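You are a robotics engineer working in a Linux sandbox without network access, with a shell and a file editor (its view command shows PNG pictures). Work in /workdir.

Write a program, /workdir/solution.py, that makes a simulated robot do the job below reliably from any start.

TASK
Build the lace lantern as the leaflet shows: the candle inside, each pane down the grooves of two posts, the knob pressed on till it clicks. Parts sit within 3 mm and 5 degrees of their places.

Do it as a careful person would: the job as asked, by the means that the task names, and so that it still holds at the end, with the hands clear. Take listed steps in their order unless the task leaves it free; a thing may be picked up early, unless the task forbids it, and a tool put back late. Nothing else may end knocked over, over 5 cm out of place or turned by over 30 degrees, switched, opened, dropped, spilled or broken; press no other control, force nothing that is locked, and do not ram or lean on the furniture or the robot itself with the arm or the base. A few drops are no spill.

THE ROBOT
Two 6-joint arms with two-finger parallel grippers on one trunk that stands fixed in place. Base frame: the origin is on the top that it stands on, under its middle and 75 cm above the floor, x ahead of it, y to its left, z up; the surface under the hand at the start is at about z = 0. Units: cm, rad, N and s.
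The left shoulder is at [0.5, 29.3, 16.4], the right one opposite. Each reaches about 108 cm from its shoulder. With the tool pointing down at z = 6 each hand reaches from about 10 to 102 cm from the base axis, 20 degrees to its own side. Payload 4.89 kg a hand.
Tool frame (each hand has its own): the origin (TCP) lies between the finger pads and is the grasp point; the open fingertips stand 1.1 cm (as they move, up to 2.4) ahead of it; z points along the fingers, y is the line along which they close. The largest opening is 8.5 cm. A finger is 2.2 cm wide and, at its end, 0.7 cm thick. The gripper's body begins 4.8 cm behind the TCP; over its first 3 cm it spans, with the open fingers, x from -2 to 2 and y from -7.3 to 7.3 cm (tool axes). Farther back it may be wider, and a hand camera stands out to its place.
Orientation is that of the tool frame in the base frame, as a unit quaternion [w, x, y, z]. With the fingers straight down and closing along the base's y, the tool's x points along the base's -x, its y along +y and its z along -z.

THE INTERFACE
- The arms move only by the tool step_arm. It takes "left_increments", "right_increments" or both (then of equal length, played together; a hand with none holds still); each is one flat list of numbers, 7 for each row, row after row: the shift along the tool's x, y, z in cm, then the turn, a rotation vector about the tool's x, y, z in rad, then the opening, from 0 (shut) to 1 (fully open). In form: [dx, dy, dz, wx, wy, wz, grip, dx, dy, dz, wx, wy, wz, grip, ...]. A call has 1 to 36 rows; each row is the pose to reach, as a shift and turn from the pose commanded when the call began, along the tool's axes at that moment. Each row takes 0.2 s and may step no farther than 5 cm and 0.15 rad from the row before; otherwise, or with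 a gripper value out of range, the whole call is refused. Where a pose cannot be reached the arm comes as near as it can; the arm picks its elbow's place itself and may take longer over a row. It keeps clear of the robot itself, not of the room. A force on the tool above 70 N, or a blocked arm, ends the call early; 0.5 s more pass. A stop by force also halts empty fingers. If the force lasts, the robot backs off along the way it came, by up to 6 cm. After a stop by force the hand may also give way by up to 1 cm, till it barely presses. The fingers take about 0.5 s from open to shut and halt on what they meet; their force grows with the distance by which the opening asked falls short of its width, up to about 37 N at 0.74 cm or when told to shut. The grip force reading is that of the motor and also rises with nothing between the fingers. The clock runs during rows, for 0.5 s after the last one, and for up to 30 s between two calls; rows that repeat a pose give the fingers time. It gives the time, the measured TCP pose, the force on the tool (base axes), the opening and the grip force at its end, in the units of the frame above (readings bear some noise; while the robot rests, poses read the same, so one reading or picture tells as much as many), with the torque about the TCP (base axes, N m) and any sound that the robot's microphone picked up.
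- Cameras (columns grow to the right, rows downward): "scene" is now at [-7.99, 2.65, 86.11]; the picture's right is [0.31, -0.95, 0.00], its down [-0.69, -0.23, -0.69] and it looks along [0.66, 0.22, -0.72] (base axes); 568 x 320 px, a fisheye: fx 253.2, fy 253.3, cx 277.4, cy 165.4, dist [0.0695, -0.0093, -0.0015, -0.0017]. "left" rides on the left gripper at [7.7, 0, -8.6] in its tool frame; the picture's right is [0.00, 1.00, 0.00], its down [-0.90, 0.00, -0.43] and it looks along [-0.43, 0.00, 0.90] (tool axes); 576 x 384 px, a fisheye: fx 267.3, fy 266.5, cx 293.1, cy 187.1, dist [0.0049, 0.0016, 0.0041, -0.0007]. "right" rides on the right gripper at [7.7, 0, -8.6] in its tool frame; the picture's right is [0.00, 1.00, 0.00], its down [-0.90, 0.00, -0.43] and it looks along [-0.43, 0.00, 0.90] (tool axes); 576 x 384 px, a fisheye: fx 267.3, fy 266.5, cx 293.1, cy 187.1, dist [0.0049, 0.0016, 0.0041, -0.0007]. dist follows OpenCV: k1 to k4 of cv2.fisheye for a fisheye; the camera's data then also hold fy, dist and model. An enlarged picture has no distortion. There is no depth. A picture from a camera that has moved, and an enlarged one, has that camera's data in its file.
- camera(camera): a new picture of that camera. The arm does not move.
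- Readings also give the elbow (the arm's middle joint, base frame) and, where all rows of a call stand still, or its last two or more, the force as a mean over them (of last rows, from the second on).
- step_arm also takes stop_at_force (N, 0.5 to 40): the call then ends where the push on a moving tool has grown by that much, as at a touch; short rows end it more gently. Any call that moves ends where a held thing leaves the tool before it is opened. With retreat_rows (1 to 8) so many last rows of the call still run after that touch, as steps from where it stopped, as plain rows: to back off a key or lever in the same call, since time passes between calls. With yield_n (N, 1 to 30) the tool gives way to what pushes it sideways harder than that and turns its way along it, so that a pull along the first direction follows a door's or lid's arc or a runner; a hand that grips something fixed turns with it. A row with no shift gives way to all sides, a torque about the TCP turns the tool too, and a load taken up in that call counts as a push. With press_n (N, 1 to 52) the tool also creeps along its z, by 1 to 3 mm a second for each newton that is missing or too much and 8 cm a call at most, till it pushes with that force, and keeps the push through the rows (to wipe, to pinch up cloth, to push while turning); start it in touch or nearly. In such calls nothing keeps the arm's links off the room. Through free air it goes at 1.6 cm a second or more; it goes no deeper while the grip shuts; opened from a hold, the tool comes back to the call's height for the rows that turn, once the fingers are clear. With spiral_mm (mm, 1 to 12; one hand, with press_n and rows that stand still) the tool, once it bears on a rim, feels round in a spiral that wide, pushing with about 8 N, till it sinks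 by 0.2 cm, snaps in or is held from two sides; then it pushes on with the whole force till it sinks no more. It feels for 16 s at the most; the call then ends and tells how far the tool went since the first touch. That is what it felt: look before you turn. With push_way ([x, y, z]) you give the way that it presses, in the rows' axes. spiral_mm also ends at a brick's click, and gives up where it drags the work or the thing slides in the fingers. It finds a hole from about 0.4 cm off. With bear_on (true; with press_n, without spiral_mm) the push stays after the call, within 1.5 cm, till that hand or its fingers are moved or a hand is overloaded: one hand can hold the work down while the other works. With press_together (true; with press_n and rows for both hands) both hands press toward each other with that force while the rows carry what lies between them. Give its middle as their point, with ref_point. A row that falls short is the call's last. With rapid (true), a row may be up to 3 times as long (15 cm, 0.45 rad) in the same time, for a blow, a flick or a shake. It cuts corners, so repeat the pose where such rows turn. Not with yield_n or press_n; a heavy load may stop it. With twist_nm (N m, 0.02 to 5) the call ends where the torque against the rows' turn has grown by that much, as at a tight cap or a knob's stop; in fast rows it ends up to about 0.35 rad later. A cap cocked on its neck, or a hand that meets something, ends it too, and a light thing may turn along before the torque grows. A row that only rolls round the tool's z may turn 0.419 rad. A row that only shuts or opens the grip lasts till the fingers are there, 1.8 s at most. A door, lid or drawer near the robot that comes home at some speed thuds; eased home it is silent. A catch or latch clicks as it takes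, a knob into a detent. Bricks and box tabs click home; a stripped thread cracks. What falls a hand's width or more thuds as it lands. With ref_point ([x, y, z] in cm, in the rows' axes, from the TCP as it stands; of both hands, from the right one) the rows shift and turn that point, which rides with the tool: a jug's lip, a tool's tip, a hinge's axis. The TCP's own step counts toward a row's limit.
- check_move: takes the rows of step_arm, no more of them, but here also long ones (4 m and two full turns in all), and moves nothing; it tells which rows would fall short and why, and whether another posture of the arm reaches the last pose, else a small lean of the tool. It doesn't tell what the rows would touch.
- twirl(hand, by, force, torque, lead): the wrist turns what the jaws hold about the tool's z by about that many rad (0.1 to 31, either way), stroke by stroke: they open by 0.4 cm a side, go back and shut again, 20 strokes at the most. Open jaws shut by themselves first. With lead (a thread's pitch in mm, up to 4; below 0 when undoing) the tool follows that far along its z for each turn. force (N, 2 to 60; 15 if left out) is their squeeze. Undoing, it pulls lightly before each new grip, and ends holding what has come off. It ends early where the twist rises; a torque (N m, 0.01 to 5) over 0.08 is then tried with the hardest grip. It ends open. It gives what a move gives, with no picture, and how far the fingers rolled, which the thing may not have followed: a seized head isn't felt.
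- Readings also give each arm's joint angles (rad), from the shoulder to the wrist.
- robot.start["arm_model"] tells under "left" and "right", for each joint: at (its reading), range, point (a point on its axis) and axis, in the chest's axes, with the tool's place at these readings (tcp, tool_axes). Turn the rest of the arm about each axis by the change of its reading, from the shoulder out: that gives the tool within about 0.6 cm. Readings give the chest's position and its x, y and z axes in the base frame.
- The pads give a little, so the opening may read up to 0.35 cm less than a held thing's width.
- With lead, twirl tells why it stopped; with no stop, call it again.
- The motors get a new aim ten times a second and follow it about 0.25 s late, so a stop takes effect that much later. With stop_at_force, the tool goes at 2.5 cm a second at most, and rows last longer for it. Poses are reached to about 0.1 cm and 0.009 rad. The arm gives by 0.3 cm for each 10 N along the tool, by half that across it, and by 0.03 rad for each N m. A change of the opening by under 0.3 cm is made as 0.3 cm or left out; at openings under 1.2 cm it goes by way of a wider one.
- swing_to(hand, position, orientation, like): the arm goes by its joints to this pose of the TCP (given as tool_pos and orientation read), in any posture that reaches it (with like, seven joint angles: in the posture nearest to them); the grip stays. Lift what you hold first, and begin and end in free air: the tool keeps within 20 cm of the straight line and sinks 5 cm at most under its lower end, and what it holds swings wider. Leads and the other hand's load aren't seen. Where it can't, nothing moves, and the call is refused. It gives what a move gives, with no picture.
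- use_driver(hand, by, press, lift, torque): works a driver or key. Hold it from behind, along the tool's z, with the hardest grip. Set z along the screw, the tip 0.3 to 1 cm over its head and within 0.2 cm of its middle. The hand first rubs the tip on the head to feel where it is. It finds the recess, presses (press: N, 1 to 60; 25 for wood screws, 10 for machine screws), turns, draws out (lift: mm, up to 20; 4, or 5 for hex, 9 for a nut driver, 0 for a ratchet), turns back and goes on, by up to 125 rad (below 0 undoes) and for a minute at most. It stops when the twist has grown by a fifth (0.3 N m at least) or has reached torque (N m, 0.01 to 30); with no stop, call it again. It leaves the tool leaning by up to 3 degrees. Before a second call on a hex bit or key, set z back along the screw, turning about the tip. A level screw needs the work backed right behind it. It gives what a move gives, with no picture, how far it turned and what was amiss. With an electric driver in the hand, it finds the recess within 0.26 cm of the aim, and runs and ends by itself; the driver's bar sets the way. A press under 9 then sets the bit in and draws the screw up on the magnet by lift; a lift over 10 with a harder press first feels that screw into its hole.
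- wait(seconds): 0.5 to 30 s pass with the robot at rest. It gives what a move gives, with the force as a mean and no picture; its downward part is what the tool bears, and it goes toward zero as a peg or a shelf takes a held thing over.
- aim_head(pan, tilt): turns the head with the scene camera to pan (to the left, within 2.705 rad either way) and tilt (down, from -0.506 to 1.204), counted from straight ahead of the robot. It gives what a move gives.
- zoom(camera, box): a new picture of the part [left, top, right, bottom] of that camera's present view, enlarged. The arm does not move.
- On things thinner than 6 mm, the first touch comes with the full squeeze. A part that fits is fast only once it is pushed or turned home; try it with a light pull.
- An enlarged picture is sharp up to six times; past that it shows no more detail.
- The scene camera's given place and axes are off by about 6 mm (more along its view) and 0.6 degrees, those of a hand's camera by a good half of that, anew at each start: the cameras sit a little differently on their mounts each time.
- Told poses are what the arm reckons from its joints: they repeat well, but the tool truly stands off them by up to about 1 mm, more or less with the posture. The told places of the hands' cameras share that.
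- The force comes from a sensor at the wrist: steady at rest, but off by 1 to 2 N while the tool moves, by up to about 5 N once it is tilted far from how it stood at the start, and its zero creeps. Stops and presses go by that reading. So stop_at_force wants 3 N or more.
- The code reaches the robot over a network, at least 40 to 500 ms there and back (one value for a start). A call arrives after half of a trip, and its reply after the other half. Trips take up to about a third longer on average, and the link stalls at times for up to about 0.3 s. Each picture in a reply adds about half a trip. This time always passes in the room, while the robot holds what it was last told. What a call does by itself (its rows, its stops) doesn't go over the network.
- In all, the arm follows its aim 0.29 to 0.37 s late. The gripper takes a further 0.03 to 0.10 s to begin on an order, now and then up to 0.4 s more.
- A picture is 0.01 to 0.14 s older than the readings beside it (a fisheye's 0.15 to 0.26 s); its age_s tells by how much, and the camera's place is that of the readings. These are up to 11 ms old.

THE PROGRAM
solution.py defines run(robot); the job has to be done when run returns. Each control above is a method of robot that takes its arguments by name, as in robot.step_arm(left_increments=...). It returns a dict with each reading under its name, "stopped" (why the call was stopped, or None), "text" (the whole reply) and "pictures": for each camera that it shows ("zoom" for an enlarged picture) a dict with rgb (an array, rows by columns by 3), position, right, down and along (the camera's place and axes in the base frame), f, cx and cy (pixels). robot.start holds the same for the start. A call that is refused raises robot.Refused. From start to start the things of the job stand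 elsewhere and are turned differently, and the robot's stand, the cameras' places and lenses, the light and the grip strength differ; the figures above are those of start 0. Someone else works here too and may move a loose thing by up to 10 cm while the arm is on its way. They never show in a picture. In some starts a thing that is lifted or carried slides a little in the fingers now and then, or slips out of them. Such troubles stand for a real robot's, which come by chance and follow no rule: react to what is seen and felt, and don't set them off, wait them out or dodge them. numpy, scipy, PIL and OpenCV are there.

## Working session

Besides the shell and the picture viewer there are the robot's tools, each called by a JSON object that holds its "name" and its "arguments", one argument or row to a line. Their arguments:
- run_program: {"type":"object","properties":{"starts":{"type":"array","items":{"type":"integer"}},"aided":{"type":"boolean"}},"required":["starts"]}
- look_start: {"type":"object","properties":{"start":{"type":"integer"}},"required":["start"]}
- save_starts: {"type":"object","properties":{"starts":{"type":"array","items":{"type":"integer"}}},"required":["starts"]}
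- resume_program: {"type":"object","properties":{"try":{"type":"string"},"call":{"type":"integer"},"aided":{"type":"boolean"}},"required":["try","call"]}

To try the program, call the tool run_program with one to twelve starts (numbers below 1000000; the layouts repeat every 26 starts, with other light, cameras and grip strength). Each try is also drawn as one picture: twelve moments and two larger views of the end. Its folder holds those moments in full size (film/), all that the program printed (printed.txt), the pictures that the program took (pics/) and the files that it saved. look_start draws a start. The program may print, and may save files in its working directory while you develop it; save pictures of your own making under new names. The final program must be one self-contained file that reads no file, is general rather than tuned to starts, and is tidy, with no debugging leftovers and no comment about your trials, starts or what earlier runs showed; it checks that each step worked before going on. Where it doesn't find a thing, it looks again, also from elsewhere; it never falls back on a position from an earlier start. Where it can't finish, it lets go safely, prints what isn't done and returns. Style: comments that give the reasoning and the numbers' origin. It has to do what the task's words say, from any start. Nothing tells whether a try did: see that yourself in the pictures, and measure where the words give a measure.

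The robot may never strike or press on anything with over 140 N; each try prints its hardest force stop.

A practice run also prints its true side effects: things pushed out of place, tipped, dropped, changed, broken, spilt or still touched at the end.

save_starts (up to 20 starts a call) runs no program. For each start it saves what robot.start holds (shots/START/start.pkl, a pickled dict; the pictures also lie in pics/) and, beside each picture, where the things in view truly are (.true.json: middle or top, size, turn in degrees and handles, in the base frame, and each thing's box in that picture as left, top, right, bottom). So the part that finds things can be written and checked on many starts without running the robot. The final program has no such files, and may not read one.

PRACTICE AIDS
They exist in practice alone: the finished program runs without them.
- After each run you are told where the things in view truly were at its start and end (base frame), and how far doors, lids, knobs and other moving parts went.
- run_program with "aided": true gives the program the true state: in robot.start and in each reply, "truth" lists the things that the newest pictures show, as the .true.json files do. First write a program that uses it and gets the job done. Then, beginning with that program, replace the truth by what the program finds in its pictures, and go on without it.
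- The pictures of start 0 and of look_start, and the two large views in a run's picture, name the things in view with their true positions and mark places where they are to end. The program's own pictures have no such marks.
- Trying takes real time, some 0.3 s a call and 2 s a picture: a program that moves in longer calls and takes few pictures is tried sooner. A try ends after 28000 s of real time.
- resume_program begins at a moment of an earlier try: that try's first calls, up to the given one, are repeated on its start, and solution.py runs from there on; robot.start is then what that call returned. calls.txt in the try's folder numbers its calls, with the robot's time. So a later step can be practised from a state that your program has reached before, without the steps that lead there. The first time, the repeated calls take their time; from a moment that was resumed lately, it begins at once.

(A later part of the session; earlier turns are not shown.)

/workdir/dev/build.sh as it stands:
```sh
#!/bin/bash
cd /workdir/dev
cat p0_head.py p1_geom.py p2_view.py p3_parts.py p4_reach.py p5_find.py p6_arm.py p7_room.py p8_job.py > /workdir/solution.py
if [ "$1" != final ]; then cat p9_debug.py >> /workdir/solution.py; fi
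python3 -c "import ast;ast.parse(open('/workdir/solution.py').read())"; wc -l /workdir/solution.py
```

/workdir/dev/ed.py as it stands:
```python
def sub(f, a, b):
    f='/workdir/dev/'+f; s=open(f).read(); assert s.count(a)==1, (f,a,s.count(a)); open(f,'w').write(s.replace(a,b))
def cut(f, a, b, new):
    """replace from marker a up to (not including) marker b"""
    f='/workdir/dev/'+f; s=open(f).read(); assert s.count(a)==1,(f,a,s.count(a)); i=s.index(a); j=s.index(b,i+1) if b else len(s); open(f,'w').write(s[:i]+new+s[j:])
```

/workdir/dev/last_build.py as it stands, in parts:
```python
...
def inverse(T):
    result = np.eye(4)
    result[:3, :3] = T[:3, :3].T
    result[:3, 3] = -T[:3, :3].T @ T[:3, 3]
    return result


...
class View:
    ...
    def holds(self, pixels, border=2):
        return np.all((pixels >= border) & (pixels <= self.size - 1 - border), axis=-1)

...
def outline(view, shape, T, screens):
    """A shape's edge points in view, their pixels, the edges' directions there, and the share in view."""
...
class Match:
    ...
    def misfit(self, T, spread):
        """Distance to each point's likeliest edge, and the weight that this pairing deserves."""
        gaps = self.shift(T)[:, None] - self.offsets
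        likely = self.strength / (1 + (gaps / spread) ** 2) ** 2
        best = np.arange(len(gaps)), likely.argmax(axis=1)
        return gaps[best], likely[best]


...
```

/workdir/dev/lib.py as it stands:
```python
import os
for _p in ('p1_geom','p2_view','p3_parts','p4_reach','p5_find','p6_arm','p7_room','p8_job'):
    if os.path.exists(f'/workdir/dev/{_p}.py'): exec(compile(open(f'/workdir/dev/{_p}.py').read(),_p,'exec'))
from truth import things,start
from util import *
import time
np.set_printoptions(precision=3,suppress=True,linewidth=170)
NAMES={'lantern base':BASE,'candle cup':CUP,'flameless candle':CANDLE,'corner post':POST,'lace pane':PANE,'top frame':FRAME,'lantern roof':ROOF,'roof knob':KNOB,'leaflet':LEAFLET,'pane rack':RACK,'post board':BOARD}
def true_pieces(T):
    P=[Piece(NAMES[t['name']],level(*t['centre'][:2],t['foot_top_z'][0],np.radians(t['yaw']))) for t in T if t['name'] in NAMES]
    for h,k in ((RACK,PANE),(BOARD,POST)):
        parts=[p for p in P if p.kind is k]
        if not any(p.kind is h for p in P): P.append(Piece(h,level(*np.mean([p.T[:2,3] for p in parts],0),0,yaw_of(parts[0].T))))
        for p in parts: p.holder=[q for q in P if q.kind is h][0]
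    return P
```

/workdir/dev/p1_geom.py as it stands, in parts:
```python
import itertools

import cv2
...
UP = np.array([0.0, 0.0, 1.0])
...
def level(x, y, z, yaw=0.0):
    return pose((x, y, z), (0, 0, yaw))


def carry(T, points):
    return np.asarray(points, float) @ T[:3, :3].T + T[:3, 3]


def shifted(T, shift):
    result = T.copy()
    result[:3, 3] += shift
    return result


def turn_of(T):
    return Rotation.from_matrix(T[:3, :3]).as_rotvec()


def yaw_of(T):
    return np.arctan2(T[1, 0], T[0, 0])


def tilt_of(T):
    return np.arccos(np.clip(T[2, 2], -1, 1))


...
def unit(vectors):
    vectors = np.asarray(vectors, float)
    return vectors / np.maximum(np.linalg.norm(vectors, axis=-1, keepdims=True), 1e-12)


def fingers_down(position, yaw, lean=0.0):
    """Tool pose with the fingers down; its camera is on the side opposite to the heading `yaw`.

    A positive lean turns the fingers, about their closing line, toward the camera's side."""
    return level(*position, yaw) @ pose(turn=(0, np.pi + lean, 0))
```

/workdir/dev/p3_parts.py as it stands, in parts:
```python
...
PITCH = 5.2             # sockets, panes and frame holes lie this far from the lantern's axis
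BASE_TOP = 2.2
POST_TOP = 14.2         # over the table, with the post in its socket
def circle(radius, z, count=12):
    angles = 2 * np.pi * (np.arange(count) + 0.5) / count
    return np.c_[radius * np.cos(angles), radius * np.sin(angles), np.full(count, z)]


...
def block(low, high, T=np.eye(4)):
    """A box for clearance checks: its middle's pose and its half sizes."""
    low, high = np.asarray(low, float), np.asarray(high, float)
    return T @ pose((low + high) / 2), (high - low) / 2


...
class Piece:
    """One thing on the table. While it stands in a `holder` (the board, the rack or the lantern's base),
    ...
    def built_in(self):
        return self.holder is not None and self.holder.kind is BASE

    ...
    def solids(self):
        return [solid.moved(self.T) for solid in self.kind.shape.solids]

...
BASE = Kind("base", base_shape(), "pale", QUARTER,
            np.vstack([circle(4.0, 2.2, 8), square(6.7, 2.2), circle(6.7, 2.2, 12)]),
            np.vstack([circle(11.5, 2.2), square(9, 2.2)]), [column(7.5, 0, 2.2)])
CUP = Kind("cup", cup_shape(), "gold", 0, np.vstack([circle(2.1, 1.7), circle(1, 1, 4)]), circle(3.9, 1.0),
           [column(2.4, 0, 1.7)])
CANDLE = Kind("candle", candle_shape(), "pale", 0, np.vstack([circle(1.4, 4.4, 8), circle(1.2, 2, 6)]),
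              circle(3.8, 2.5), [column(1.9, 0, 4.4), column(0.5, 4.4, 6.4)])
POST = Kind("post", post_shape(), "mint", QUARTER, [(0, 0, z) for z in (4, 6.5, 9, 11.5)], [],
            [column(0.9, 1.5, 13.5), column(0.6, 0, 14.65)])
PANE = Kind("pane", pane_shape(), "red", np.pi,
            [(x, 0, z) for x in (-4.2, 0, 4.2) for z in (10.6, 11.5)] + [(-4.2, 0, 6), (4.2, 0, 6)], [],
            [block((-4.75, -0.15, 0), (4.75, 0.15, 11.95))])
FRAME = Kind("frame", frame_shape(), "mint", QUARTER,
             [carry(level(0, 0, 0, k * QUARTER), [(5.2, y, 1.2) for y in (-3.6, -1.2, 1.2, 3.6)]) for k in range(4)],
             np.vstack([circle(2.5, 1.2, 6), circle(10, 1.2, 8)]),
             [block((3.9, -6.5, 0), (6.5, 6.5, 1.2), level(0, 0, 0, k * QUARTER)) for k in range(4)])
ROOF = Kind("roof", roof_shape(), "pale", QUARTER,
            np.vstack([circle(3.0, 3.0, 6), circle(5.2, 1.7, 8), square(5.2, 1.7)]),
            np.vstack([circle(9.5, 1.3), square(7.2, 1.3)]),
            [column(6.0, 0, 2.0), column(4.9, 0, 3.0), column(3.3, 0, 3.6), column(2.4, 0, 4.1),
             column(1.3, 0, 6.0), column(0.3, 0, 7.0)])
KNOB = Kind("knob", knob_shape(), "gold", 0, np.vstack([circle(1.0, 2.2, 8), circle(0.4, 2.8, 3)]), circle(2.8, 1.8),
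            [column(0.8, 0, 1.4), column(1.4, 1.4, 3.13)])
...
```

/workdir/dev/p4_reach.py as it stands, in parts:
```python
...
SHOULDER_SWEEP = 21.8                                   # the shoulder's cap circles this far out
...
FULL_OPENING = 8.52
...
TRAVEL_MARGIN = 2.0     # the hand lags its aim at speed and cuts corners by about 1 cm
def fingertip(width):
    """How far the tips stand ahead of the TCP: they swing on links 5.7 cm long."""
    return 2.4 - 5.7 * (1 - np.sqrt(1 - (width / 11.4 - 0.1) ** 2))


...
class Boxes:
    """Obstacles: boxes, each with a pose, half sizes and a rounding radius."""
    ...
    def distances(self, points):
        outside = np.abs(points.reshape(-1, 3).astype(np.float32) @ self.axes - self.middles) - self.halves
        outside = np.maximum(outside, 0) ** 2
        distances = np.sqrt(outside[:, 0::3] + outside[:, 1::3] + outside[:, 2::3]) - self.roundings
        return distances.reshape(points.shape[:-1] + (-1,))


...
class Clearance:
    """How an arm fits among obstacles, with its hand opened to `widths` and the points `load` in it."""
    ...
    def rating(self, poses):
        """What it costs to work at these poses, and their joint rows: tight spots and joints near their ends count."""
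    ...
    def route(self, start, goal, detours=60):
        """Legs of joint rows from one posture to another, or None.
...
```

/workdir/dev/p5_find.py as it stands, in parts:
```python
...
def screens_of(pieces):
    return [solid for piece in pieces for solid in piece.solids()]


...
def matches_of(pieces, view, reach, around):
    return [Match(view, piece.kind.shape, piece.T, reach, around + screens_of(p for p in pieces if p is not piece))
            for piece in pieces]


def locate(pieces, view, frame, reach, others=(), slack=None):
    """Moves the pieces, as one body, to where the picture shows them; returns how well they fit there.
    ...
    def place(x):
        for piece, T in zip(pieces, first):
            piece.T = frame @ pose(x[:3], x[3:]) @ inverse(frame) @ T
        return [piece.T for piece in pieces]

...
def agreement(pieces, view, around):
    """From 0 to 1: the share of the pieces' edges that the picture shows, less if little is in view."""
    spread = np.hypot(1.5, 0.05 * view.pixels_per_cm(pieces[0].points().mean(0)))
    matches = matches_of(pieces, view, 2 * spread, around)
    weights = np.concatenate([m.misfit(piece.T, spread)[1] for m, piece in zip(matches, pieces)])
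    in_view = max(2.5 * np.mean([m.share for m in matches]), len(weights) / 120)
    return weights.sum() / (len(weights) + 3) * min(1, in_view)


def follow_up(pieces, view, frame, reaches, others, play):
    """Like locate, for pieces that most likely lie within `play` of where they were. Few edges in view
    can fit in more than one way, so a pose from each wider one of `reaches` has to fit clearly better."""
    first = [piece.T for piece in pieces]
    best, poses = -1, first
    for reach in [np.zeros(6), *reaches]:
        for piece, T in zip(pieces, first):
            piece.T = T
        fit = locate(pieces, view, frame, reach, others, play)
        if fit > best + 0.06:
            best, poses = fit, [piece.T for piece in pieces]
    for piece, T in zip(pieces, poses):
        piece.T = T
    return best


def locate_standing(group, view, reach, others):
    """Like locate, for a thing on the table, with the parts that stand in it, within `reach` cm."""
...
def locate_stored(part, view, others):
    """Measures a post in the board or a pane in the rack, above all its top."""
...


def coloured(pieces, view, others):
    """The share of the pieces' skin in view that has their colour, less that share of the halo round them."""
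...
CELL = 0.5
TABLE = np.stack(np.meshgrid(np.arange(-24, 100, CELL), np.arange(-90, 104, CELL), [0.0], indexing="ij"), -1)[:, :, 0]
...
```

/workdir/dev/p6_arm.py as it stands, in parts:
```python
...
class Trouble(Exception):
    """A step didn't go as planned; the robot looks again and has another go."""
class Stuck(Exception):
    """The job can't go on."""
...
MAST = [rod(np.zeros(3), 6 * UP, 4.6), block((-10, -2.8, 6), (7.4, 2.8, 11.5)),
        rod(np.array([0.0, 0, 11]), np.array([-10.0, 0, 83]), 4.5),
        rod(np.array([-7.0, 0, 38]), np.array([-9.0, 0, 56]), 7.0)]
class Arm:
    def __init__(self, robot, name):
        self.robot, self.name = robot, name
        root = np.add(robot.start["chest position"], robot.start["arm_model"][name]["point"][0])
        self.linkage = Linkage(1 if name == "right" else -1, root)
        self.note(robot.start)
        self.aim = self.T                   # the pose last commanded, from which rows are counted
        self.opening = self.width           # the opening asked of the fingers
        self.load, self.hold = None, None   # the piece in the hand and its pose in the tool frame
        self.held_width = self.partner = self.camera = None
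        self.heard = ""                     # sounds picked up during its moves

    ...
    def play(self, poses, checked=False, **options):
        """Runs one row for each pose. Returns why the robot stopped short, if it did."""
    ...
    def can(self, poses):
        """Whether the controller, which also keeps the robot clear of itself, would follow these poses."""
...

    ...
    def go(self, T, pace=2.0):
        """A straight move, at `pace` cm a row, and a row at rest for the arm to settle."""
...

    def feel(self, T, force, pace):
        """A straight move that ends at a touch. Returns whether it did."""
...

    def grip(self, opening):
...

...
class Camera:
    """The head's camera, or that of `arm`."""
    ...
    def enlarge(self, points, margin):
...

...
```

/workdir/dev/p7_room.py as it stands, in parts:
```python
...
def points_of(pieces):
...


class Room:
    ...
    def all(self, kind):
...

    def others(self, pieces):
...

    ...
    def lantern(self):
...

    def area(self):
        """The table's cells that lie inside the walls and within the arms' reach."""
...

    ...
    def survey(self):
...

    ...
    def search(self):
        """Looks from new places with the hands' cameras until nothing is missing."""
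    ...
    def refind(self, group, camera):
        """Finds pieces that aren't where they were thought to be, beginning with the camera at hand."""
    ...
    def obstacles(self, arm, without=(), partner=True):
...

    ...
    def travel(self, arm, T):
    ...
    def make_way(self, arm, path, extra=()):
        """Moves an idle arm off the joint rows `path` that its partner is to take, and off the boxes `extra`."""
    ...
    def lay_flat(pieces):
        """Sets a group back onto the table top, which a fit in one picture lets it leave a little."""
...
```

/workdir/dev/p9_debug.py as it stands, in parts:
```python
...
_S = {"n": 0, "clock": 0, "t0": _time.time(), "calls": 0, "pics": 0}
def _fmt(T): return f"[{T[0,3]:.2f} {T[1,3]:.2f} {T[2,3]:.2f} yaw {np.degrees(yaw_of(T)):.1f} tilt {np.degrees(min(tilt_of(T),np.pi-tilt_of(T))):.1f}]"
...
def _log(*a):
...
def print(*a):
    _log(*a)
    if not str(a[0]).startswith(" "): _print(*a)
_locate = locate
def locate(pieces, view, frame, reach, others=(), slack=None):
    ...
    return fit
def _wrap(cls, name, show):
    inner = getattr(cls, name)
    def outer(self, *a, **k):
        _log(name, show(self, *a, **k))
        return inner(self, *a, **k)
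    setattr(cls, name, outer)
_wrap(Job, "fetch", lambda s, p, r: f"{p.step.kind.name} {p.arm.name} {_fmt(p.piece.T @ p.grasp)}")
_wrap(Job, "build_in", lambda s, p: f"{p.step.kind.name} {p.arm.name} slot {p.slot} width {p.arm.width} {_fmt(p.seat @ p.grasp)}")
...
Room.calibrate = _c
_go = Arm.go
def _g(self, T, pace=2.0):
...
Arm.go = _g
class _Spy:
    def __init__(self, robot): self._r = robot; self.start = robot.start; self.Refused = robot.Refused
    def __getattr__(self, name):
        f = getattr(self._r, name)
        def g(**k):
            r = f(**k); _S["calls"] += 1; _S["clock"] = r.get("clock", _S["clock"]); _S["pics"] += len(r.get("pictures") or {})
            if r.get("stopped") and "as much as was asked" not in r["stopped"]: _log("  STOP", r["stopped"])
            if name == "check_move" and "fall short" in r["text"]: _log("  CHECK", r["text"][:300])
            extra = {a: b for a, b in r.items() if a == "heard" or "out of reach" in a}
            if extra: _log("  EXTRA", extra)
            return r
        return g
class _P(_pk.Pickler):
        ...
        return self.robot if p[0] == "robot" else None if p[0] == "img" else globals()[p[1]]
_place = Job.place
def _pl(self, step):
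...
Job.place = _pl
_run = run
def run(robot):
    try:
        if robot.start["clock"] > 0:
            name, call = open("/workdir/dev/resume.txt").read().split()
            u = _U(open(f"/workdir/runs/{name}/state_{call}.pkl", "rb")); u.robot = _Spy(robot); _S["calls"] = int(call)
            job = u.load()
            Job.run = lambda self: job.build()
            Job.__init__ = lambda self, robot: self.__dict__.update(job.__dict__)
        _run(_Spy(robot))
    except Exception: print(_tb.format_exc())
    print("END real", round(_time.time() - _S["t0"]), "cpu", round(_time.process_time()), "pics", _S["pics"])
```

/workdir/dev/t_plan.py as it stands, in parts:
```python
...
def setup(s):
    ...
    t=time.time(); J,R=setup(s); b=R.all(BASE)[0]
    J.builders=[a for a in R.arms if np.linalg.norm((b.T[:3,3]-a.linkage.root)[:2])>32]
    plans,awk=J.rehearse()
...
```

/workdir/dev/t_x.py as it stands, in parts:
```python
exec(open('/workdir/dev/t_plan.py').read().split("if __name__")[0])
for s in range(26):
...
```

```bash
cd /workdir/dev; cat > p8_plan.py <<'EOF'


# --------------------------------------------------------------------------
# Planning: which arm takes which part, how, and to which seat
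# --------------------------------------------------------------------------

class Grasp:
    """The tool's pose T in a part's frame. The pinch lies `reach` ahead of the TCP, and the fingertips
    `bite` beyond it. Drawn back by `back`, the fingertips are 1.5 cm clear of the part."""

    def __init__(self, kind, width, pinch, lean, bite, cost):
        self.reach, self.cost = fingertip(width) - bite, cost
        self.T = pinch @ fingers_down((0, 0, 0), 0, lean) @ pose((0, 0, -self.reach))
        points = carry(inverse(self.T), kind.points)
        self.back = fingertip(width) - points[np.abs(points[:, 0]) < 3, 2].min() + 1.5


class Step:
    """One picture of the leaflet: how its parts are taken and where they go.

    pinches: points between the pads, in the part's frame; floor: how far down the part the fingertips go;
    width: the part's width there; gap: the open fingers' room on each side; rise: the lift that frees it
    from its store; hover: the height over its seat at which it is lined up; entered: the height under which
    it can only be in its guide; seats: its poses in the base's frame, with all turns that count as the same."""

    def __init__(self, kind, pinches, floor, width, gap, rise, hover, entered, seats):
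        self.kind, self.width, self.rise, self.seats = kind, width, rise, seats
        self.hover, self.entered = hover, entered
        self.opening = min(width + 2 * gap, FULL_OPENING)
        depth = pinches[0][2, 3] - floor
        # A leaning pad dips one corner (1.1 cm out, rounded by 0.4 cm), so it bites less and holds less surely.
        bites = {lean: min(depth, 0.4 + (depth - 0.4 - 0.7 * abs(np.sin(lean))) / np.cos(lean))
                 for lean in (0, -0.25, 0.25, -0.5, 0.5, -0.8, 0.8)}
        self.grasps = [Grasp(kind, width, pinch, lean, bite, 16 * abs(lean))
                       for pinch in pinches for lean, bite in bites.items()]


def turns(count, T=np.eye(4)):
    return [level(0, 0, 0, 2 * np.pi * index / count) @ T for index in range(count)]


def raised(z):
    return pose((0, 0, z))


STEPS = [
    Step(CUP, turns(12, raised(1.4)), floor=0.66, width=4.8, gap=1.2, rise=3, hover=1.5, entered=0.36,
         seats=turns(12, raised(1.65))),
    Step(CANDLE, turns(12, raised(3.1)), floor=1.4, width=3.8, gap=1.2, rise=3, hover=2.3, entered=0.6,
         seats=turns(12, raised(2.4))),
    Step(POST, turns(4, raised(11.6)), floor=9.7, width=1.8, gap=0.9, rise=4, hover=2.5, entered=0.8,
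         seats=turns(4, pose((-PITCH, -PITCH, 0.7)))),
    Step(PANE, turns(2, raised(10.0)), floor=8.1, width=0.3, gap=0.85, rise=5, hover=13.7, entered=4.0,
         seats=[T @ flip for T in turns(4, pose((0, -PITCH, BASE_TOP))) for flip in turns(2)]),
    Step(FRAME, [T @ flip for T in turns(4, pose((0, PITCH, 0.8))) for flip in turns(2)], floor=0.13, width=2.6,
         gap=1.1, rise=3, hover=2.2, entered=0.5, seats=turns(4, raised(POST_TOP))),
    Step(ROOF, turns(8, raised(5.3)), floor=4.25, width=2.6, gap=1.2, rise=3, hover=2.0, entered=0.45,
         seats=turns(4, raised(14.5))),
    Step(KNOB, turns(12, raised(2.0)), floor=0.5, width=2.75, gap=1.2, rise=3, hover=2.0, entered=0.55,
         seats=turns(12, raised(20.5))),
]
STEP_OF = {step.kind: step for step in STEPS}
FAR = 7.0       # the first look at a part is from this much farther back, to take in its surroundings
ABOVE = 3.0     # and the first look at its seat from this much above the hover, in case it has slid down


class Seat:
    """Where a part is to be put: at `place` in the frame of `holder`, or with none, on the bare table."""

    def __init__(self, holder, place, hover):
        self.holder, self.place, self.hover = holder, place, hover

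    def pose(self):
        return self.holder.T @ self.place if self.holder else self.place


class Plan:
    """`path` holds the joint rows that the arm will pass, for the other arm to keep off."""

    def __init__(self, arm, piece, grasp, seat, path):
        self.arm, self.piece, self.grasp, self.seat, self.path = arm, piece, grasp, seat, path
        self.step = STEP_OF[piece.kind]


class Planner:
    def __init__(self, room):
        self.room = room
        self.builders, self.last_arm = room.arms, None
        self.setbacks = 0           # failures in a row; each one shuffles the choice more

    def loose(self, step):
        return [piece for piece in self.room.all(step.kind) if not piece.built_in()]

    def free_seats(self, step, holder):
        if holder.kind is BASE:
            places, hover = step.seats, step.hover
        else:
            places, hover = [place @ T for place in holder.kind.holds[1] for T in turns(2)], step.rise - 1.5
        taken = [piece.place[:3, 3] for piece in self.room.group(holder)[1:] if piece.kind is step.kind]
        return [Seat(holder, place, hover) for place in places
                if not any(np.allclose(place[:3, 3], spot) for spot in taken)]

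    def pickups(self, arm, piece, blocks):
        """The grasps by which an arm can take a piece, or already holds it, with their costs and joint rows."""
        step = STEP_OF[piece.kind]
        if arm.load:
            arm.grasp.T = inverse(arm.hold)
            return [(arm.grasp, 0, arm.q[None])] if arm.load is piece else []
        clearance, found = Clearance(arm.linkage, blocks, [step.width, step.opening], 0.08), []
        for grasp in step.grasps:
            T = piece.T @ grasp.T
            cost, rows = clearance.rating([T @ raised(-grasp.back - FAR), T @ raised(-grasp.back), T,
                                           shifted(T, step.rise * UP)])
            if rows is not None:
                found.append((grasp, cost + grasp.cost, rows))
        return found

    def plan(self, arms, pieces, seats, extra=()):
        """The easiest way for one of the arms to take one of the pieces to one of the seats, or None.

        While it picks up, it also keeps off the boxes `extra`."""
        options = []
        for arm, piece in itertools.product(arms, pieces):
            step, rated = STEP_OF[piece.kind], {}
            blocks = self.room.obstacles(arm, [piece], partner=False)
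            clearance = Clearance(arm.linkage, blocks, [step.width, step.opening], 0.08)
            for (grasp, cost, pick), seat in itertools.product(self.pickups(arm, piece, blocks + list(extra)), seats):
                T = seat.pose() @ grasp.T
                key = tuple(np.rint(100 * T).ravel())
                if key not in rated:
                    rated[key] = clearance.rating([shifted(T, z * UP) for z in (seat.hover + ABOVE, seat.hover / 2, 0)])
                put_cost, put = rated[key]
                if put is not None:
                    # Turning the wrist and changing arms take time.
                    effort = abs(put[0, 5] - pick[0, 5]) + np.abs(pick[0] - arm.q) @ (1, 1, 1, 0, 0, 1)
                    total = cost + put_cost + 0.3 * effort + 4 * (arm is not self.last_arm)
                    total += 3 * self.setbacks * self.room.chance.random()
                    options.append((total, arm, piece, grasp, seat, blocks, pick, put))
        options.sort(key=lambda option: option[0])
        for _, arm, piece, grasp, seat, blocks, pick, put in options[:40]:
            load, width = carry(inverse(grasp.T), piece.kind.points), STEP_OF[piece.kind].width
            legs = Clearance(arm.linkage, blocks, [width], TRAVEL_MARGIN, load).route(pick[-1], put[0], 15)
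            if legs:
                return Plan(arm, piece, grasp, seat, np.vstack([pick, *legs, put]))
        return None

    def to_lantern(self, step, arms, extra=()):
        seats = self.free_seats(step, self.room.all(BASE)[0])
        return self.plan([arm for arm in arms if arm in self.builders], self.loose(step), seats, extra)

    def rehearse(self):
        """Plans the whole build. Returns the plans, and the pieces for which there is none."""
        before = [(piece, piece.T, piece.holder, piece.place) for piece in self.room.pieces]
        plans, awkward, last_arm, base = [], [], self.last_arm, self.room.all(BASE)[0]
        for step in STEPS:
            for _ in self.loose(step):
                plan = self.to_lantern(step, self.builders)
                if plan:
                    plans.append(plan)
                    plan.piece.seat(base, plan.seat.place)
                    self.last_arm = plan.arm
                else:
                    awkward.append(self.loose(step)[0])
                    awkward[-1].seat(base, self.free_seats(step, base)[0].place)
        for piece, *state in before:
            piece.T, piece.holder, piece.place = state
        self.last_arm = last_arm
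        return plans, awkward

    def finished_lantern(self):
        T = self.room.all(BASE)[0].T
        return [block((-6.5, -6.5, 0), (6.5, 6.5, 16.5), T), block((-3, -3, 0), (3, 3, 24), T)]

    def bare_spots(self, piece):
        """Places on the table with room for a piece: the roomiest first, and those on its way to the lantern."""
        room, radius = self.room, np.linalg.norm(piece.kind.points[:, :2], axis=1).max()
        bare = cv2.blur((room.wood > 0).astype(np.float32), (int(2 * (radius + 1) / CELL),) * 2) > 0.93
        spots = TABLE[::5, ::5][(bare & room.area())[::5, ::5]]
        fixtures = [b for other in room.others([piece]) for b in other.blocks()] + MAST[:2]
        gaps = Boxes(fixtures + [arm.linkage.foot for arm in room.arms]).distances(spots + 2 * UP).min(1) - radius
        halfway = (piece.T + room.all(BASE)[0].T)[:3, 3] / 2
        costs = 3 * np.maximum(6 - gaps, 0) + 0.2 * np.linalg.norm(spots - halfway, axis=1)
        return [spots[index] for index in np.argsort(costs) if gaps[index] > 1.5]

    def relay(self, piece, arms, onward=True):
        """A plan that puts a piece down where, if `onward`, a building arm can take it up again."""
        room, step = self.room, STEP_OF[piece.kind]
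        stores = [other for other in room.pieces if other.kind.holds[0] is piece.kind]
        if stores:
            return None if piece.holder in stores else self.plan(arms, [piece], self.free_seats(step, stores[0]))
        home, held = piece.T, [(arm, arm.load) for arm in room.arms]
        for spot in self.bare_spots(piece)[:60]:
            seats = [Seat(None, level(*spot, yaw_of(home)) @ T, 1.5) for T in turns(12)]
            for arm in room.arms:
                arm.load = None
            piece.T = seats[0].place
            rest = self.to_lantern(step, self.builders, self.finished_lantern()) if onward else None
            piece.T = home
            for arm, load in held:
                arm.load = load
            if not onward or rest and rest.grasp.cost < 5:
                plan = self.plan(arms, [piece], seats)
                if plan:
                    return plan
        return None
EOF
cat > p8_job.py <<'EOF'


# --------------------------------------------------------------------------
# The job
# --------------------------------------------------------------------------

# Where a part lands on the rim of its seat, the next tries are this far aside: about a socket's play.
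NUDGES = [(0, 0), (0, 0), (0.12, 0.12), (-0.12, -0.12), (0.12, -0.12), (-0.12, 0.12)]


class Job:
    def __init__(self, robot):
        self.room = Room(robot)
        self.planner = Planner(self.room)

    # ---- looking closely

    def inspect(self, arm, group, reach):
        """Measures a thing at rest, or one stored part, with a hand's camera. If it has gone, finds it anew."""
        room, piece = self.room, group[0]
        view = arm.camera.enlarge(points_of(group), reach + 0.5)
        if piece.holder:
            fit = locate_stored(piece, view, room.others(group))
        else:
            fit = locate_standing(group, view, reach, room.others(group))
        # On bare wood, or on other things, outlines fit by 0.3 at the most.
        if fit < 0.4:
            room.refind(room.group(piece), arm.camera)
            raise Trouble(f"the {piece.kind.name} isn't where it was")
        return view

    def face(self, post, view):
        """Turns a stored post's pose by the quarters that bring its grooves where the picture shows them."""
        first, fits = post.T, []
        for T in turns(4):
            post.T = first @ T
            fit = locate([post], view, post.T, (0.1, 0.1, 0, 0, 0, 0), self.room.others([post]), (0, 0, 0, 0, 0, 0.03))
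            fits.append((fit, post.T, post.place @ T))
        _, post.T, post.place = max(fits, key=lambda fit: fit[0])

    def sight(self, plan, reach):
        """Measures the part in the hand and its holder in one picture, so that the camera's errors cancel."""
        room, arm, piece, holder = self.room, plan.arm, plan.piece, plan.seat.holder
        group = room.group(holder) if holder else []
        view = arm.camera.enlarge(points_of(group + [piece]), 1.5)
        # Between the pads a part can slide, mostly straight down, and swing; but it stays flat against them.
        slides = [(0, 0, 3.5, 0, 0, 0), (0.4, 0, 0.9, 0, 0.12, 0), (3.5, 0, 3.5, 0, 0.6, 0)]
        pinch = arm.T @ raised(arm.grasp.reach)
        if follow_up([piece], view, pinch, slides, group, (0.08, 0.08, 0.08, 0.006, 0.006, 0.02)) < 0.35:
            piece.T = arm.T @ arm.hold
            raise Trouble(f"the {piece.kind.name} doesn't show in the hand")
        arm.hold = inverse(arm.T) @ piece.T
        slid = arm.hold @ arm.grasp.T
        if np.linalg.norm(slid[:3, 3]) > 1.5 or np.linalg.norm(turn_of(slid)) > 0.15:
            raise Trouble(f"the {piece.kind.name} has slid in the fingers")
        if holder and exposure(group, view, screens_of(room.others(group))) > 0.6:
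            fit = follow_up(group, view, holder.T, [(reach, reach, 0, 0, 0, reach / 20)], room.others(group),
                            (0.1, 0.1, 0, 0, 0, 0.005))
            if fit < 0.3:
                room.refind(group, arm.camera)
                raise Trouble(f"the {holder.kind.name} isn't where it was")

    def outlook(self, plan):
        """A tool pose over the seat, or some way aside where the load would hide the holder from the camera."""
        room, arm = self.room, plan.arm
        T = self.over(plan, plan.seat.hover + ABOVE)
        for aside in (0, 3, -5, 6, -9) if plan.seat.holder else ():
            candidate = shifted(T, aside * unit(T[:3, 0] * (1, 1, 0)))
            lens = arm.camera.lens(candidate)
            lens.screens = Piece(plan.piece.kind, candidate @ arm.hold).solids()
            if exposure(room.group(plan.seat.holder), lens, []) > 0.9 and (
                    not aside or room.clearance(arm).rating([candidate])[1] is not None):
                return candidate
        return T

    def confirm(self, arm, piece):
        """Whether a part that has been let go shows within 3 mm and 5 degrees of where it was put."""
        room, group = self.room, self.room.group(piece)
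        view = arm.camera.enlarge(points_of(group), 1.0)
        if piece.holder:
            locate(group, view, group[0].T, (0.3, 0.3, 0, 0, 0, 0.02), room.others(group))
        meant, frame = piece.T, pose(piece.middle())
        fit = follow_up([piece], view, frame, [(0.5, 0.5, 1.5, 0, 0, 0)], room.others([piece]),
                        (0.15, 0.15, 0.15, 0.03, 0.03, 0.05 if piece.kind.period else 0))
        off, turn = piece.middle() - frame[:3, 3], np.linalg.norm(turn_of(inverse(meant) @ piece.T))
        piece.T = meant
        print(f"   confirm {piece.kind.name} fit {fit:.2f} off {off} turn {turn:.3f}")
        return fit > 0.35 and np.linalg.norm(off) < 0.3 and turn < np.radians(5)

    # ---- handling

    @staticmethod
    def over(plan, height, aside=(0, 0)):
        """The tool pose that holds the part so high over its seat."""
        return shifted(plan.seat.pose(), (*aside, height)) @ inverse(plan.arm.hold)

    def fetch(self, plan, replan):
        """Takes up a part. `replan` chooses the grasp again once the part has been seen from near by."""
        room, arm, step = self.room, plan.arm, plan.step
        room.make_way(arm.partner, plan.path)
        arm.opening = step.opening
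        room.travel(arm, plan.piece.T @ plan.grasp.T @ raised(-plan.grasp.back - FAR))
        group = room.group(plan.piece)
        view = self.inspect(arm, group, 2.0)
        room.lay_flat(group)
        for post in (piece for piece in group[1:] if piece.kind is POST):
            self.face(post, view)
        plan = replan()
        if plan is None:
            raise Trouble(f"the {step.kind.name} needs another plan")
        piece, grasp = plan.piece, plan.grasp
        room.make_way(arm.partner, plan.path)
        room.travel(arm, piece.T @ grasp.T @ raised(-grasp.back))
        self.inspect(arm, [piece], 0.6)

        T = piece.T @ grasp.T
        arm.go(T @ raised(1 - grasp.back))
        if arm.feel(T, 8, 0.5):
            arm.go(T @ raised(-grasp.back))
            raise Trouble(f"the fingers met something on their way to the {step.kind.name}")
        arm.grip(0.0)
        # The pads give by up to 0.35 cm.
        if not step.width - min(0.45, 0.7 * step.width) < arm.width < step.width + 0.3:
            arm.grip(step.opening)
            arm.go(T @ raised(-grasp.back))
            raise Trouble(f"the fingers missed the {step.kind.name}")
        arm.load, arm.grasp, arm.hold, arm.held_width = piece, copy.copy(grasp), inverse(grasp.T), arm.width
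        way = piece.T[:3, 2] if piece.holder else UP
        piece.holder = None
        arm.go(shifted(arm.aim, step.rise * way), 0.8)
        return plan

    def lower(self, plan, aside):
        """Feels a part down into its seat. Returns whether it has gone in."""
        arm, piece, hover = plan.arm, plan.piece, plan.seat.hover

        def proud():
            return piece.T[2, 3] - plan.seat.pose()[2, 3]

        arm.go(self.over(plan, hover - 0.3, aside), 0.5)
        # A long way down the grooves may go faster between its entry and its end.
        stages = [(hover - 2.5, 6, 0.2), (2.0, 8, 0.45)] if hover > 5 else []
        for height, force, pace in stages + [(-0.5, 6, 0.2)]:
            if arm.feel(self.over(plan, height, aside), force, pace):
                break
        print(f"   touched {piece.kind.name} proud {proud():.2f} aside {aside} force {arm.force}")
        if proud() > min(plan.step.entered, hover - 1.2):
            return False
        if piece.kind is KNOB and plan.seat.holder:
            # Push fits want up to 30 N, and at that the arm gives by 0.9 cm.
            arm.heard = ""
            arm.feel(self.over(plan, -1.3, aside), 32, 0.08)
            return "snap" in arm.heard or "click" in arm.heard
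        if proud() > 0.2:
            arm.feel(self.over(plan, -0.5, aside), 8, 0.15)
            print(f"   pushed proud {proud():.2f} force {arm.force}")
        return True

    def release(self, arm):
        step, arm.load = STEP_OF[arm.load.kind], None
        arm.grip(step.opening)
        arm.go(arm.aim @ raised(-arm.grasp.back - 1), 1.2)

    def deliver(self, plan):
        """Brings the part in the hand to its seat and lets it go there."""
        room, arm, piece, seat = self.room, plan.arm, plan.piece, plan.seat
        room.make_way(arm.partner, plan.path)
        room.travel(arm, self.outlook(plan))
        self.sight(plan, 1.0)
        arm.go(self.over(plan, seat.hover), 0.8)
        for aside in NUDGES:
            self.sight(plan, 0.3)
            if self.lower(plan, aside):
                break
            arm.go(self.over(plan, seat.hover, aside), 0.5)
        else:
            raise Trouble(f"the {piece.kind.name} doesn't go home")
        self.release(arm)
        piece.T, piece.holder, piece.place = seat.pose(), seat.holder, seat.place
        if not self.confirm(arm, piece):
            piece.astray = True
            raise Trouble(f"the {piece.kind.name} doesn't show in its place")

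    def carry_out(self, plan, replan):
        self.planner.last_arm = plan.arm
        self.deliver(plan if plan.arm.load else self.fetch(plan, replan))

    # ---- the whole

    def free_to_act(self):
        """The arm that still holds a part, or else both."""
        return [arm for arm in self.room.arms if arm.load] or self.room.arms

    def relay(self, piece):
        """Moves a part to where a building arm can take it."""
        plan = self.planner.relay(piece, self.free_to_act())
        if plan is None:
            raise Trouble(f"no arm can bring the {piece.kind.name} to the lantern")
        self.carry_out(plan, lambda: self.planner.relay(piece, [plan.arm]))

    def next_step(self):
        return next((step for step in STEPS if self.planner.loose(step)), None)

    def build_on(self):
        """Does the leaflet's next step for one part."""
        step, arms = self.next_step(), self.free_to_act()
        if step is None:
            return
        plan = self.planner.to_lantern(step, arms)
        if plan is None:
            self.relay(arms[0].load or self.room.chance.choice(self.planner.loose(step)))
        else:
            self.carry_out(plan, lambda: self.planner.to_lantern(step, [plan.arm]))

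    def recover(self, piece):
        raise Stuck(f"the {piece.kind.name} is lost")

    def persist(self, action):
        """Repeats an action till it goes through, first finding whatever a failed try has lost."""
        for self.planner.setbacks in range(8):
            try:
                self.room.search()
                for piece in [piece for piece in self.room.pieces if piece.astray]:
                    self.recover(piece)
                return action()
            except Trouble as trouble:
                reason = str(trouble)
                print(f"Trying again: {reason}.")
        raise Stuck(reason)

    def prepare(self):
        """An arm whose shoulder would sweep through the lantern doesn't build. It hands over what the
        other can't reach, and stands aside while it still can."""
        room, planner = self.room, self.planner
        middle = room.all(BASE)[0].T[:2, 3]
        planner.builders = [arm for arm in room.arms
                            if np.linalg.norm(middle - arm.linkage.root[:2]) > SHOULDER_SWEEP + 10.5]
        plans, awkward = planner.rehearse()
        for piece in awkward:
            self.persist(lambda: self.relay(piece))
        path = np.vstack([plan.path for plan in (planner.rehearse()[0] if awkward else plans)])
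        for arm in room.arms:
            if arm not in planner.builders:
                self.persist(lambda: room.make_way(arm, path, planner.finished_lantern()))

    def build(self):
        # Thirteen parts, and some to spare for relays.
        for _ in range(25):
            if self.next_step() is None:
                return
            self.persist(self.build_on)
        raise Stuck("the parts don't stay in their places")

    def let_go(self, arm):
        """Puts down what a hand still holds: in its store or on bare table, or else right below."""
        with contextlib.suppress(Trouble):
            plan = self.planner.relay(arm.load, [arm], onward=False)
            if plan:
                self.deliver(plan)
        if arm.load:
            with contextlib.suppress(Trouble):
                arm.feel(shifted(arm.aim, -(arm.load.points()[:, 2].min() + 0.5) * UP), 4, 0.3)
                self.release(arm)

    def stand_back(self):
        """Raises the hand that worked last well clear of the lantern."""
        arm = self.planner.last_arm
        for away in (12 * UP, 7 * UP, -7 * arm.T[:3, 2]) if arm else ():
            with contextlib.suppress(Trouble):
                return self.room.travel(arm, shifted(arm.T, away))

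    def undone(self):
        return [step.kind.name for step in STEPS
                if sum(piece.built_in() and not piece.astray for piece in self.room.all(step.kind)) <
                (4 if step.kind in (POST, PANE) else 1)]

    def run(self):
        try:
            self.room.survey()
            self.prepare()
            self.build()
        except (Stuck, Trouble) as reason:
            for arm in self.room.arms:
                if arm.load:
                    self.let_go(arm)
            print(f"Stopped: {reason}.")
        self.stand_back()
        undone = self.undone()
        print(f"Not built in: {', '.join(undone)}." if undone else "The lantern is built, and the knob has clicked.")


def run(robot):
    Job(robot).run()
EOF
cat > e3.py <<'EOF'
from ed import *
sub('p1_geom.py','import itertools\n','import contextlib\nimport copy\nimport itertools\n')
sub('p6_arm.py','self.held_width = self.partner = self.camera = None','self.grasp = self.held_width = self.partner = self.camera = None')
cut('p5_find.py','''    in_view = max(2.5''','def follow_up','''    return weights.sum() / (len(weights) + 3) * enough(len(weights), [m.share for m in matches])


def enough(count, shares):
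    """1 where so many edge points, or such shares of them, are enough to judge by; less where they aren't."""
    return min(1, max(2.5 * np.mean(shares), count / 120))


def exposure(pieces, view, around):
    """From 0 to 1: whether enough of the pieces is in view. The picture itself isn't looked at."""
    outlines = [outline(view, piece.kind.shape, piece.T, around + screens_of(p for p in pieces if p is not piece))
                for piece in pieces]
    return enough(sum(len(points) for points, *_ in outlines), [share for *_, share in outlines])


''')
sub('build.sh','p8_job.py','p8_plan.py p8_job.py')
sub('lib.py',"'p8_job'","'p8_plan','p8_job'")
cut('lib.py',"        for p in parts: p.holder",None,'''        H=[q for q in P if q.kind is h][0]
        for p in parts: p.holder=H; p.place=inverse(H.T)@p.T
    return P
''')
cut('t_plan.py',"    J.builders=",None,'''    P=J.planner
    P.builders=[a for a in R.arms if np.linalg.norm((b.T[:3,3]-a.linkage.root)[:2])>32.3]
    plans,awk=P.rehearse()
    out=f'{s} '+''.join(a.name[0] for a in P.builders)+' '+' '.join(p.step.kind.name[:2]+p.arm.name[0].upper()+(f'{np.pi-tilt_of(p.grasp.T):.2f}' if tilt_of(p.grasp.T)<3.1 else '') for p in plans)
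    for pc in awk:
        p=P.relay(pc,R.arms)
        out+=f' | {pc.kind.name} {pc.T[:2,3]} -> '+(f'{p.arm.name} {p.seat.place[:2,3]} lean {np.pi-tilt_of(p.grasp.T):.2f}' if p else 'NONE')
        if p: p.piece.T=p.seat.pose()
    print(out,f'{time.time()-t:.0f}s',flush=True)
''')
EOF
python3 e3.py; (python3 t_plan.py $(seq 0 2 25) > /tmp/a.txt 2>&1 &  python3 t_plan.py $(seq 1 2 25) > /tmp/b.txt 2>&1; wait); sort -n /tmp/a.txt /tmp/b.txt
```

```text
0 lr cuR0.25 caR0.25 poR poR poR poR paR paR paR paR frR roR knR 3s
1 lr cuR0.25 caR poR poR poR poR paR paR paR paR frR roR knR0.25 3s
2 lr cuR caR poR poR poR poR paR paR paR paR frR roR knR 3s
3 l cuL0.25 caL0.25 poL poL poL0.25 poL0.25 paL paL paL0.25 paL0.50 frL roL0.25 knL 2s
4 lr cuR0.25 caR poR poR poR poR0.25 paR paR paR paR frR roR knR0.25 3s
5 lr cuR caR poR poR poR poR paR paR paR paR frR roR knR 3s
6 l cuL0.50 caL poL poL poL poL paL paL paL paL frL knL0.25 | roof [ 30.1 -59. ] -> right [26.  27.5] lean 0.00 4s
7 lr cuR0.25 caR poR poR poR poR paR paR paR paR frR roR knL 3s
8 l cuL caL poL poL poL poL paL paL paL paL frL roL0.50 knL0.25 2s
9 lr cuR0.25 caR0.25 poR poR poR poR paR paR paR paL0.50 frL roR knR0.50 3s
10 lr cuR0.25 caR poR poR poR poR paR paR paR paL frL roR knR 3s
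11 lr cuR0.50 caR poR poR poR poR paR paR paL paL frL roL knL0.25 3s
12 l cuL caL0.25 poL poL poL poL0.25 paL paL paL paL frL roL0.25 knL 2s
13 lr cuR0.25 caR0.25 poR poR poR poR paR paR paR paR frR roR0.25 knR 3s
14 lr cuR caR0.25 poR poR poR poR paR paR paR paR frR roR knR0.25 4s
15 l cuL caL poL poL poL poL0.25 paL paL paL paL frL roL0.50 knL0.50 2s
16 lr cuL0.25 caL0.25 poL poL poL poL paL paL paL paL frL roL knL 3s
17 lr cuR caR poR poR poR poR paR paR paR paR frR roR knR0.25 4s
18 lr cuR0.25 caR0.25 poR poR poR poR paR paR paR paR frR roR knR0.25 3s
19 lr cuR caR0.25 poR poR poR poR paR paR paR paL frL roL knL0.50 3s
20 lr cuR caR poR poR poR poR paR paR paR paR frR roR knR 3s
21 lr cuR0.25 caL poL poL poL poR paR paR paR paR frR roR knR 3s
22 l cuL caL poL poL poL poL paL paL paL paL frL roL0.50 knL0.50 2s
23 lr cuR caR0.25 poR poR poR poR paR paR paR paR frR roR knR0.25 3s
24 lr cuL caL0.25 poL poL poL poL paL paL paL paL frL roR knR0.25 3s
25 lr cuL caR0.50 poR poR poR poR paR paR paR paR frR roR knR 3s
```

```bash
cd /workdir/dev; cat > t_x.py <<'EOF'
from t_plan import *
for s in (13,18,10):
    J,R=setup(s); P=J.planner; b=R.all(BASE)[0]
    for step in STEPS[:2]:
        pc=P.loose(step)[0]; arm=R.arms[1]; blocks=R.obstacles(arm,[pc],partner=False)
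        pk=P.pickups(arm,pc,blocks)
        cl=Clearance(arm.linkage, blocks, [step.width, step.opening], 0.08)
        out={}
        for g,c,r in pk:
            lean=round(np.pi-tilt_of(g.T),2)
            put=min(cl.rating([shifted(se.pose()@g.T,z*UP) for z in (4,1,0)])[0] for se in P.free_seats(step,b))
            out[lean]=min(out.get(lean,(99,0,0)),(round(c+put,1),round(c,1),round(put,1)))
        print(s,step.kind.name,pc.T[:2,3],out)
        pc.seat(b,step.seats[0])
EOF
python3 t_x.py
```

```text
13 cup [18.3 32.6] {np.float64(0.25): (np.float64(6.2), np.float64(6.2), np.float64(0.0)), np.float64(0.5): (np.float64(8.0), np.float64(8.0), np.float64(0.0)), np.float64(0.8): (np.float64(12.8), np.float64(12.8), np.float64(0.0))}
13 candle [49.4 42.6] {np.float64(0.5): (np.float64(8.0), np.float64(8.0), np.float64(0.0)), np.float64(0.25): (np.float64(5.3), np.float64(5.3), np.float64(0.0)), np.float64(0.8): (np.float64(15.7), np.float64(15.7), np.float64(0.0))}
18 cup [16.5 27.7] {np.float64(0.0): (np.float64(5.0), np.float64(4.7), np.float64(0.3)), np.float64(0.25): (np.float64(4.0), np.float64(4.0), np.float64(0.0)), np.float64(0.5): (np.float64(9.0), np.float64(9.0), np.float64(0.0)), np.float64(0.8): (np.float64(13.3), np.float64(13.3), np.float64(0.0))}
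18 candle [ 2.8 15.7] {np.float64(0.25): (np.float64(5.2), np.float64(5.2), np.float64(0.0)), np.float64(0.5): (np.float64(8.0), np.float64(8.0), np.float64(0.0)), np.float64(0.8): (np.float64(13.9), np.float64(13.9), np.float64(0.0))}
10 cup [19.  28.9] {np.float64(0.0): (np.float64(5.3), np.float64(5.3), np.float64(0.0)), np.float64(0.25): (np.float64(4.0), np.float64(4.0), np.float64(0.0)), np.float64(0.5): (np.float64(8.0), np.float64(8.0), np.float64(0.0)), np.float64(0.8): (np.float64(12.8), np.float64(12.8), np.float64(0.0))}
10 candle [41.5 34. ] {np.float64(0.0): (np.float64(0.0), np.float64(0.0), np.float64(0.0)), np.float64(0.25): (np.float64(4.0), np.float64(4.0), np.float64(0.0)), np.float64(0.5): (np.float64(8.0), np.float64(8.0), np.float64(0.0)), np.float64(0.8): (np.float64(13.3), np.float64(13.3), np.float64(0.0))}
```

```bash
cd /workdir/dev; python3 - <<'EOF'
from ed import *
sub('p8_plan.py','4 * (arm is not self.last_arm)','3 * (arm is not self.last_arm)')
cut('p9_debug.py','_locate = locate','def _wrap','''_S["depth"] = 0
def _spy_fit(name):
    inner = globals()[name]
    def outer(pieces, view, *a, **k):
        group = pieces if isinstance(pieces, list) else [pieces]
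        before, mid = group[0].T, group[0].middle(); _S["depth"] += 1
        try: fit = inner(pieces, view, *a, **k)
        finally: _S["depth"] -= 1
        if _S["depth"]: return fit
        if name == "locate" and a[1][0] == 0.1: _S.setdefault("faces", []).append(round(float(fit), 2))
        if name == "locate" and a[1][0] == 0.1:
            if len(_S["faces"]) == 4: _log("  faces", _S.pop("faces"))
            return fit
        others = a[{"locate": 2, "follow_up": 2, "locate_standing": 1, "locate_stored": 0}[name]]
        _S["n"] += 1; frame = a[0] if name in ("locate", "follow_up") else before
        d = (group[0].middle() - mid) @ frame[:3, :3]; t = turn_of(group[0].T @ inverse(before)) @ frame[:3, :3]
        col = coloured(group, view, [p for p in others if p not in group]) if group[0].kind.colour and view.table is not None else 0
        _log(f"  {name[-6:]}#{_S['n']} p{_S['pics']} {group[0].kind.name}x{len(group)} fit {fit:.2f} col {col:.2f} d {d} {(1000*t).round()} -> {_fmt(group[0].T)}")
        im = view.rgb[:, :, ::-1].copy()
        for m, p in zip(matches_of(group, view, 3, screens_of(others)), group):
            for u, w in zip(m.pixels, m.misfit(p.T, 1.5)[1]):
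                cv2.circle(im, (int(u[0] * 8), int(u[1] * 8)), 10, (0, 255, 0) if w > 0.3 else (0, 0, 255), -1, cv2.LINE_AA, 3)
        cv2.imwrite(f"L{_S['n']:03d}.jpg", im)
        return fit
    globals()[name] = outer
for _n in ("locate", "follow_up", "locate_standing", "locate_stored"): _spy_fit(_n)
''')
cut('p9_debug.py','_wrap(Job, "fetch"','_go = Arm.go','''_wrap(Job, "fetch", lambda s, p, r: f"{p.step.kind.name} {p.arm.name} {_fmt(p.piece.T @ p.grasp.T)}")
_wrap(Job, "deliver", lambda s, p: f"{p.step.kind.name} {p.arm.name} to {p.seat.holder and p.seat.holder.kind.name} width {p.arm.width} {_fmt(p.seat.pose() @ p.grasp.T)}")
_wrap(Room, "scan", lambda s, c: f"{c.name} missing {[g[0].kind.name for g in s.missing]}")
_cal = Camera.calibrate
def _c(self):
    _cal(self); _log("mount", self.name, self.mount[:3, 3], 1000 * turn_of(self.mount), f"trust {self.trust:.2f}")
Camera.calibrate = _c
''')
cut('p9_debug.py','_go = Arm.go','class _Spy','')
cut('p9_debug.py','_place = Job.place','_run = run','''_build_on = Job.build_on
def _pl(self):
    with open(f"state_{_S['calls']}.pkl", "wb") as f: _P(f).dump(self)
    _log(f"STATE {self.next_step() and self.next_step().kind.name}")
    return _build_on(self)
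Job.build_on = _pl
''')
sub('p9_debug.py','''            Job.run = lambda self: job.build()
''','''            Room.survey = Job.prepare = lambda self: None
''')
EOF
./build.sh
```

```text
2037 /workdir/solution.py
```

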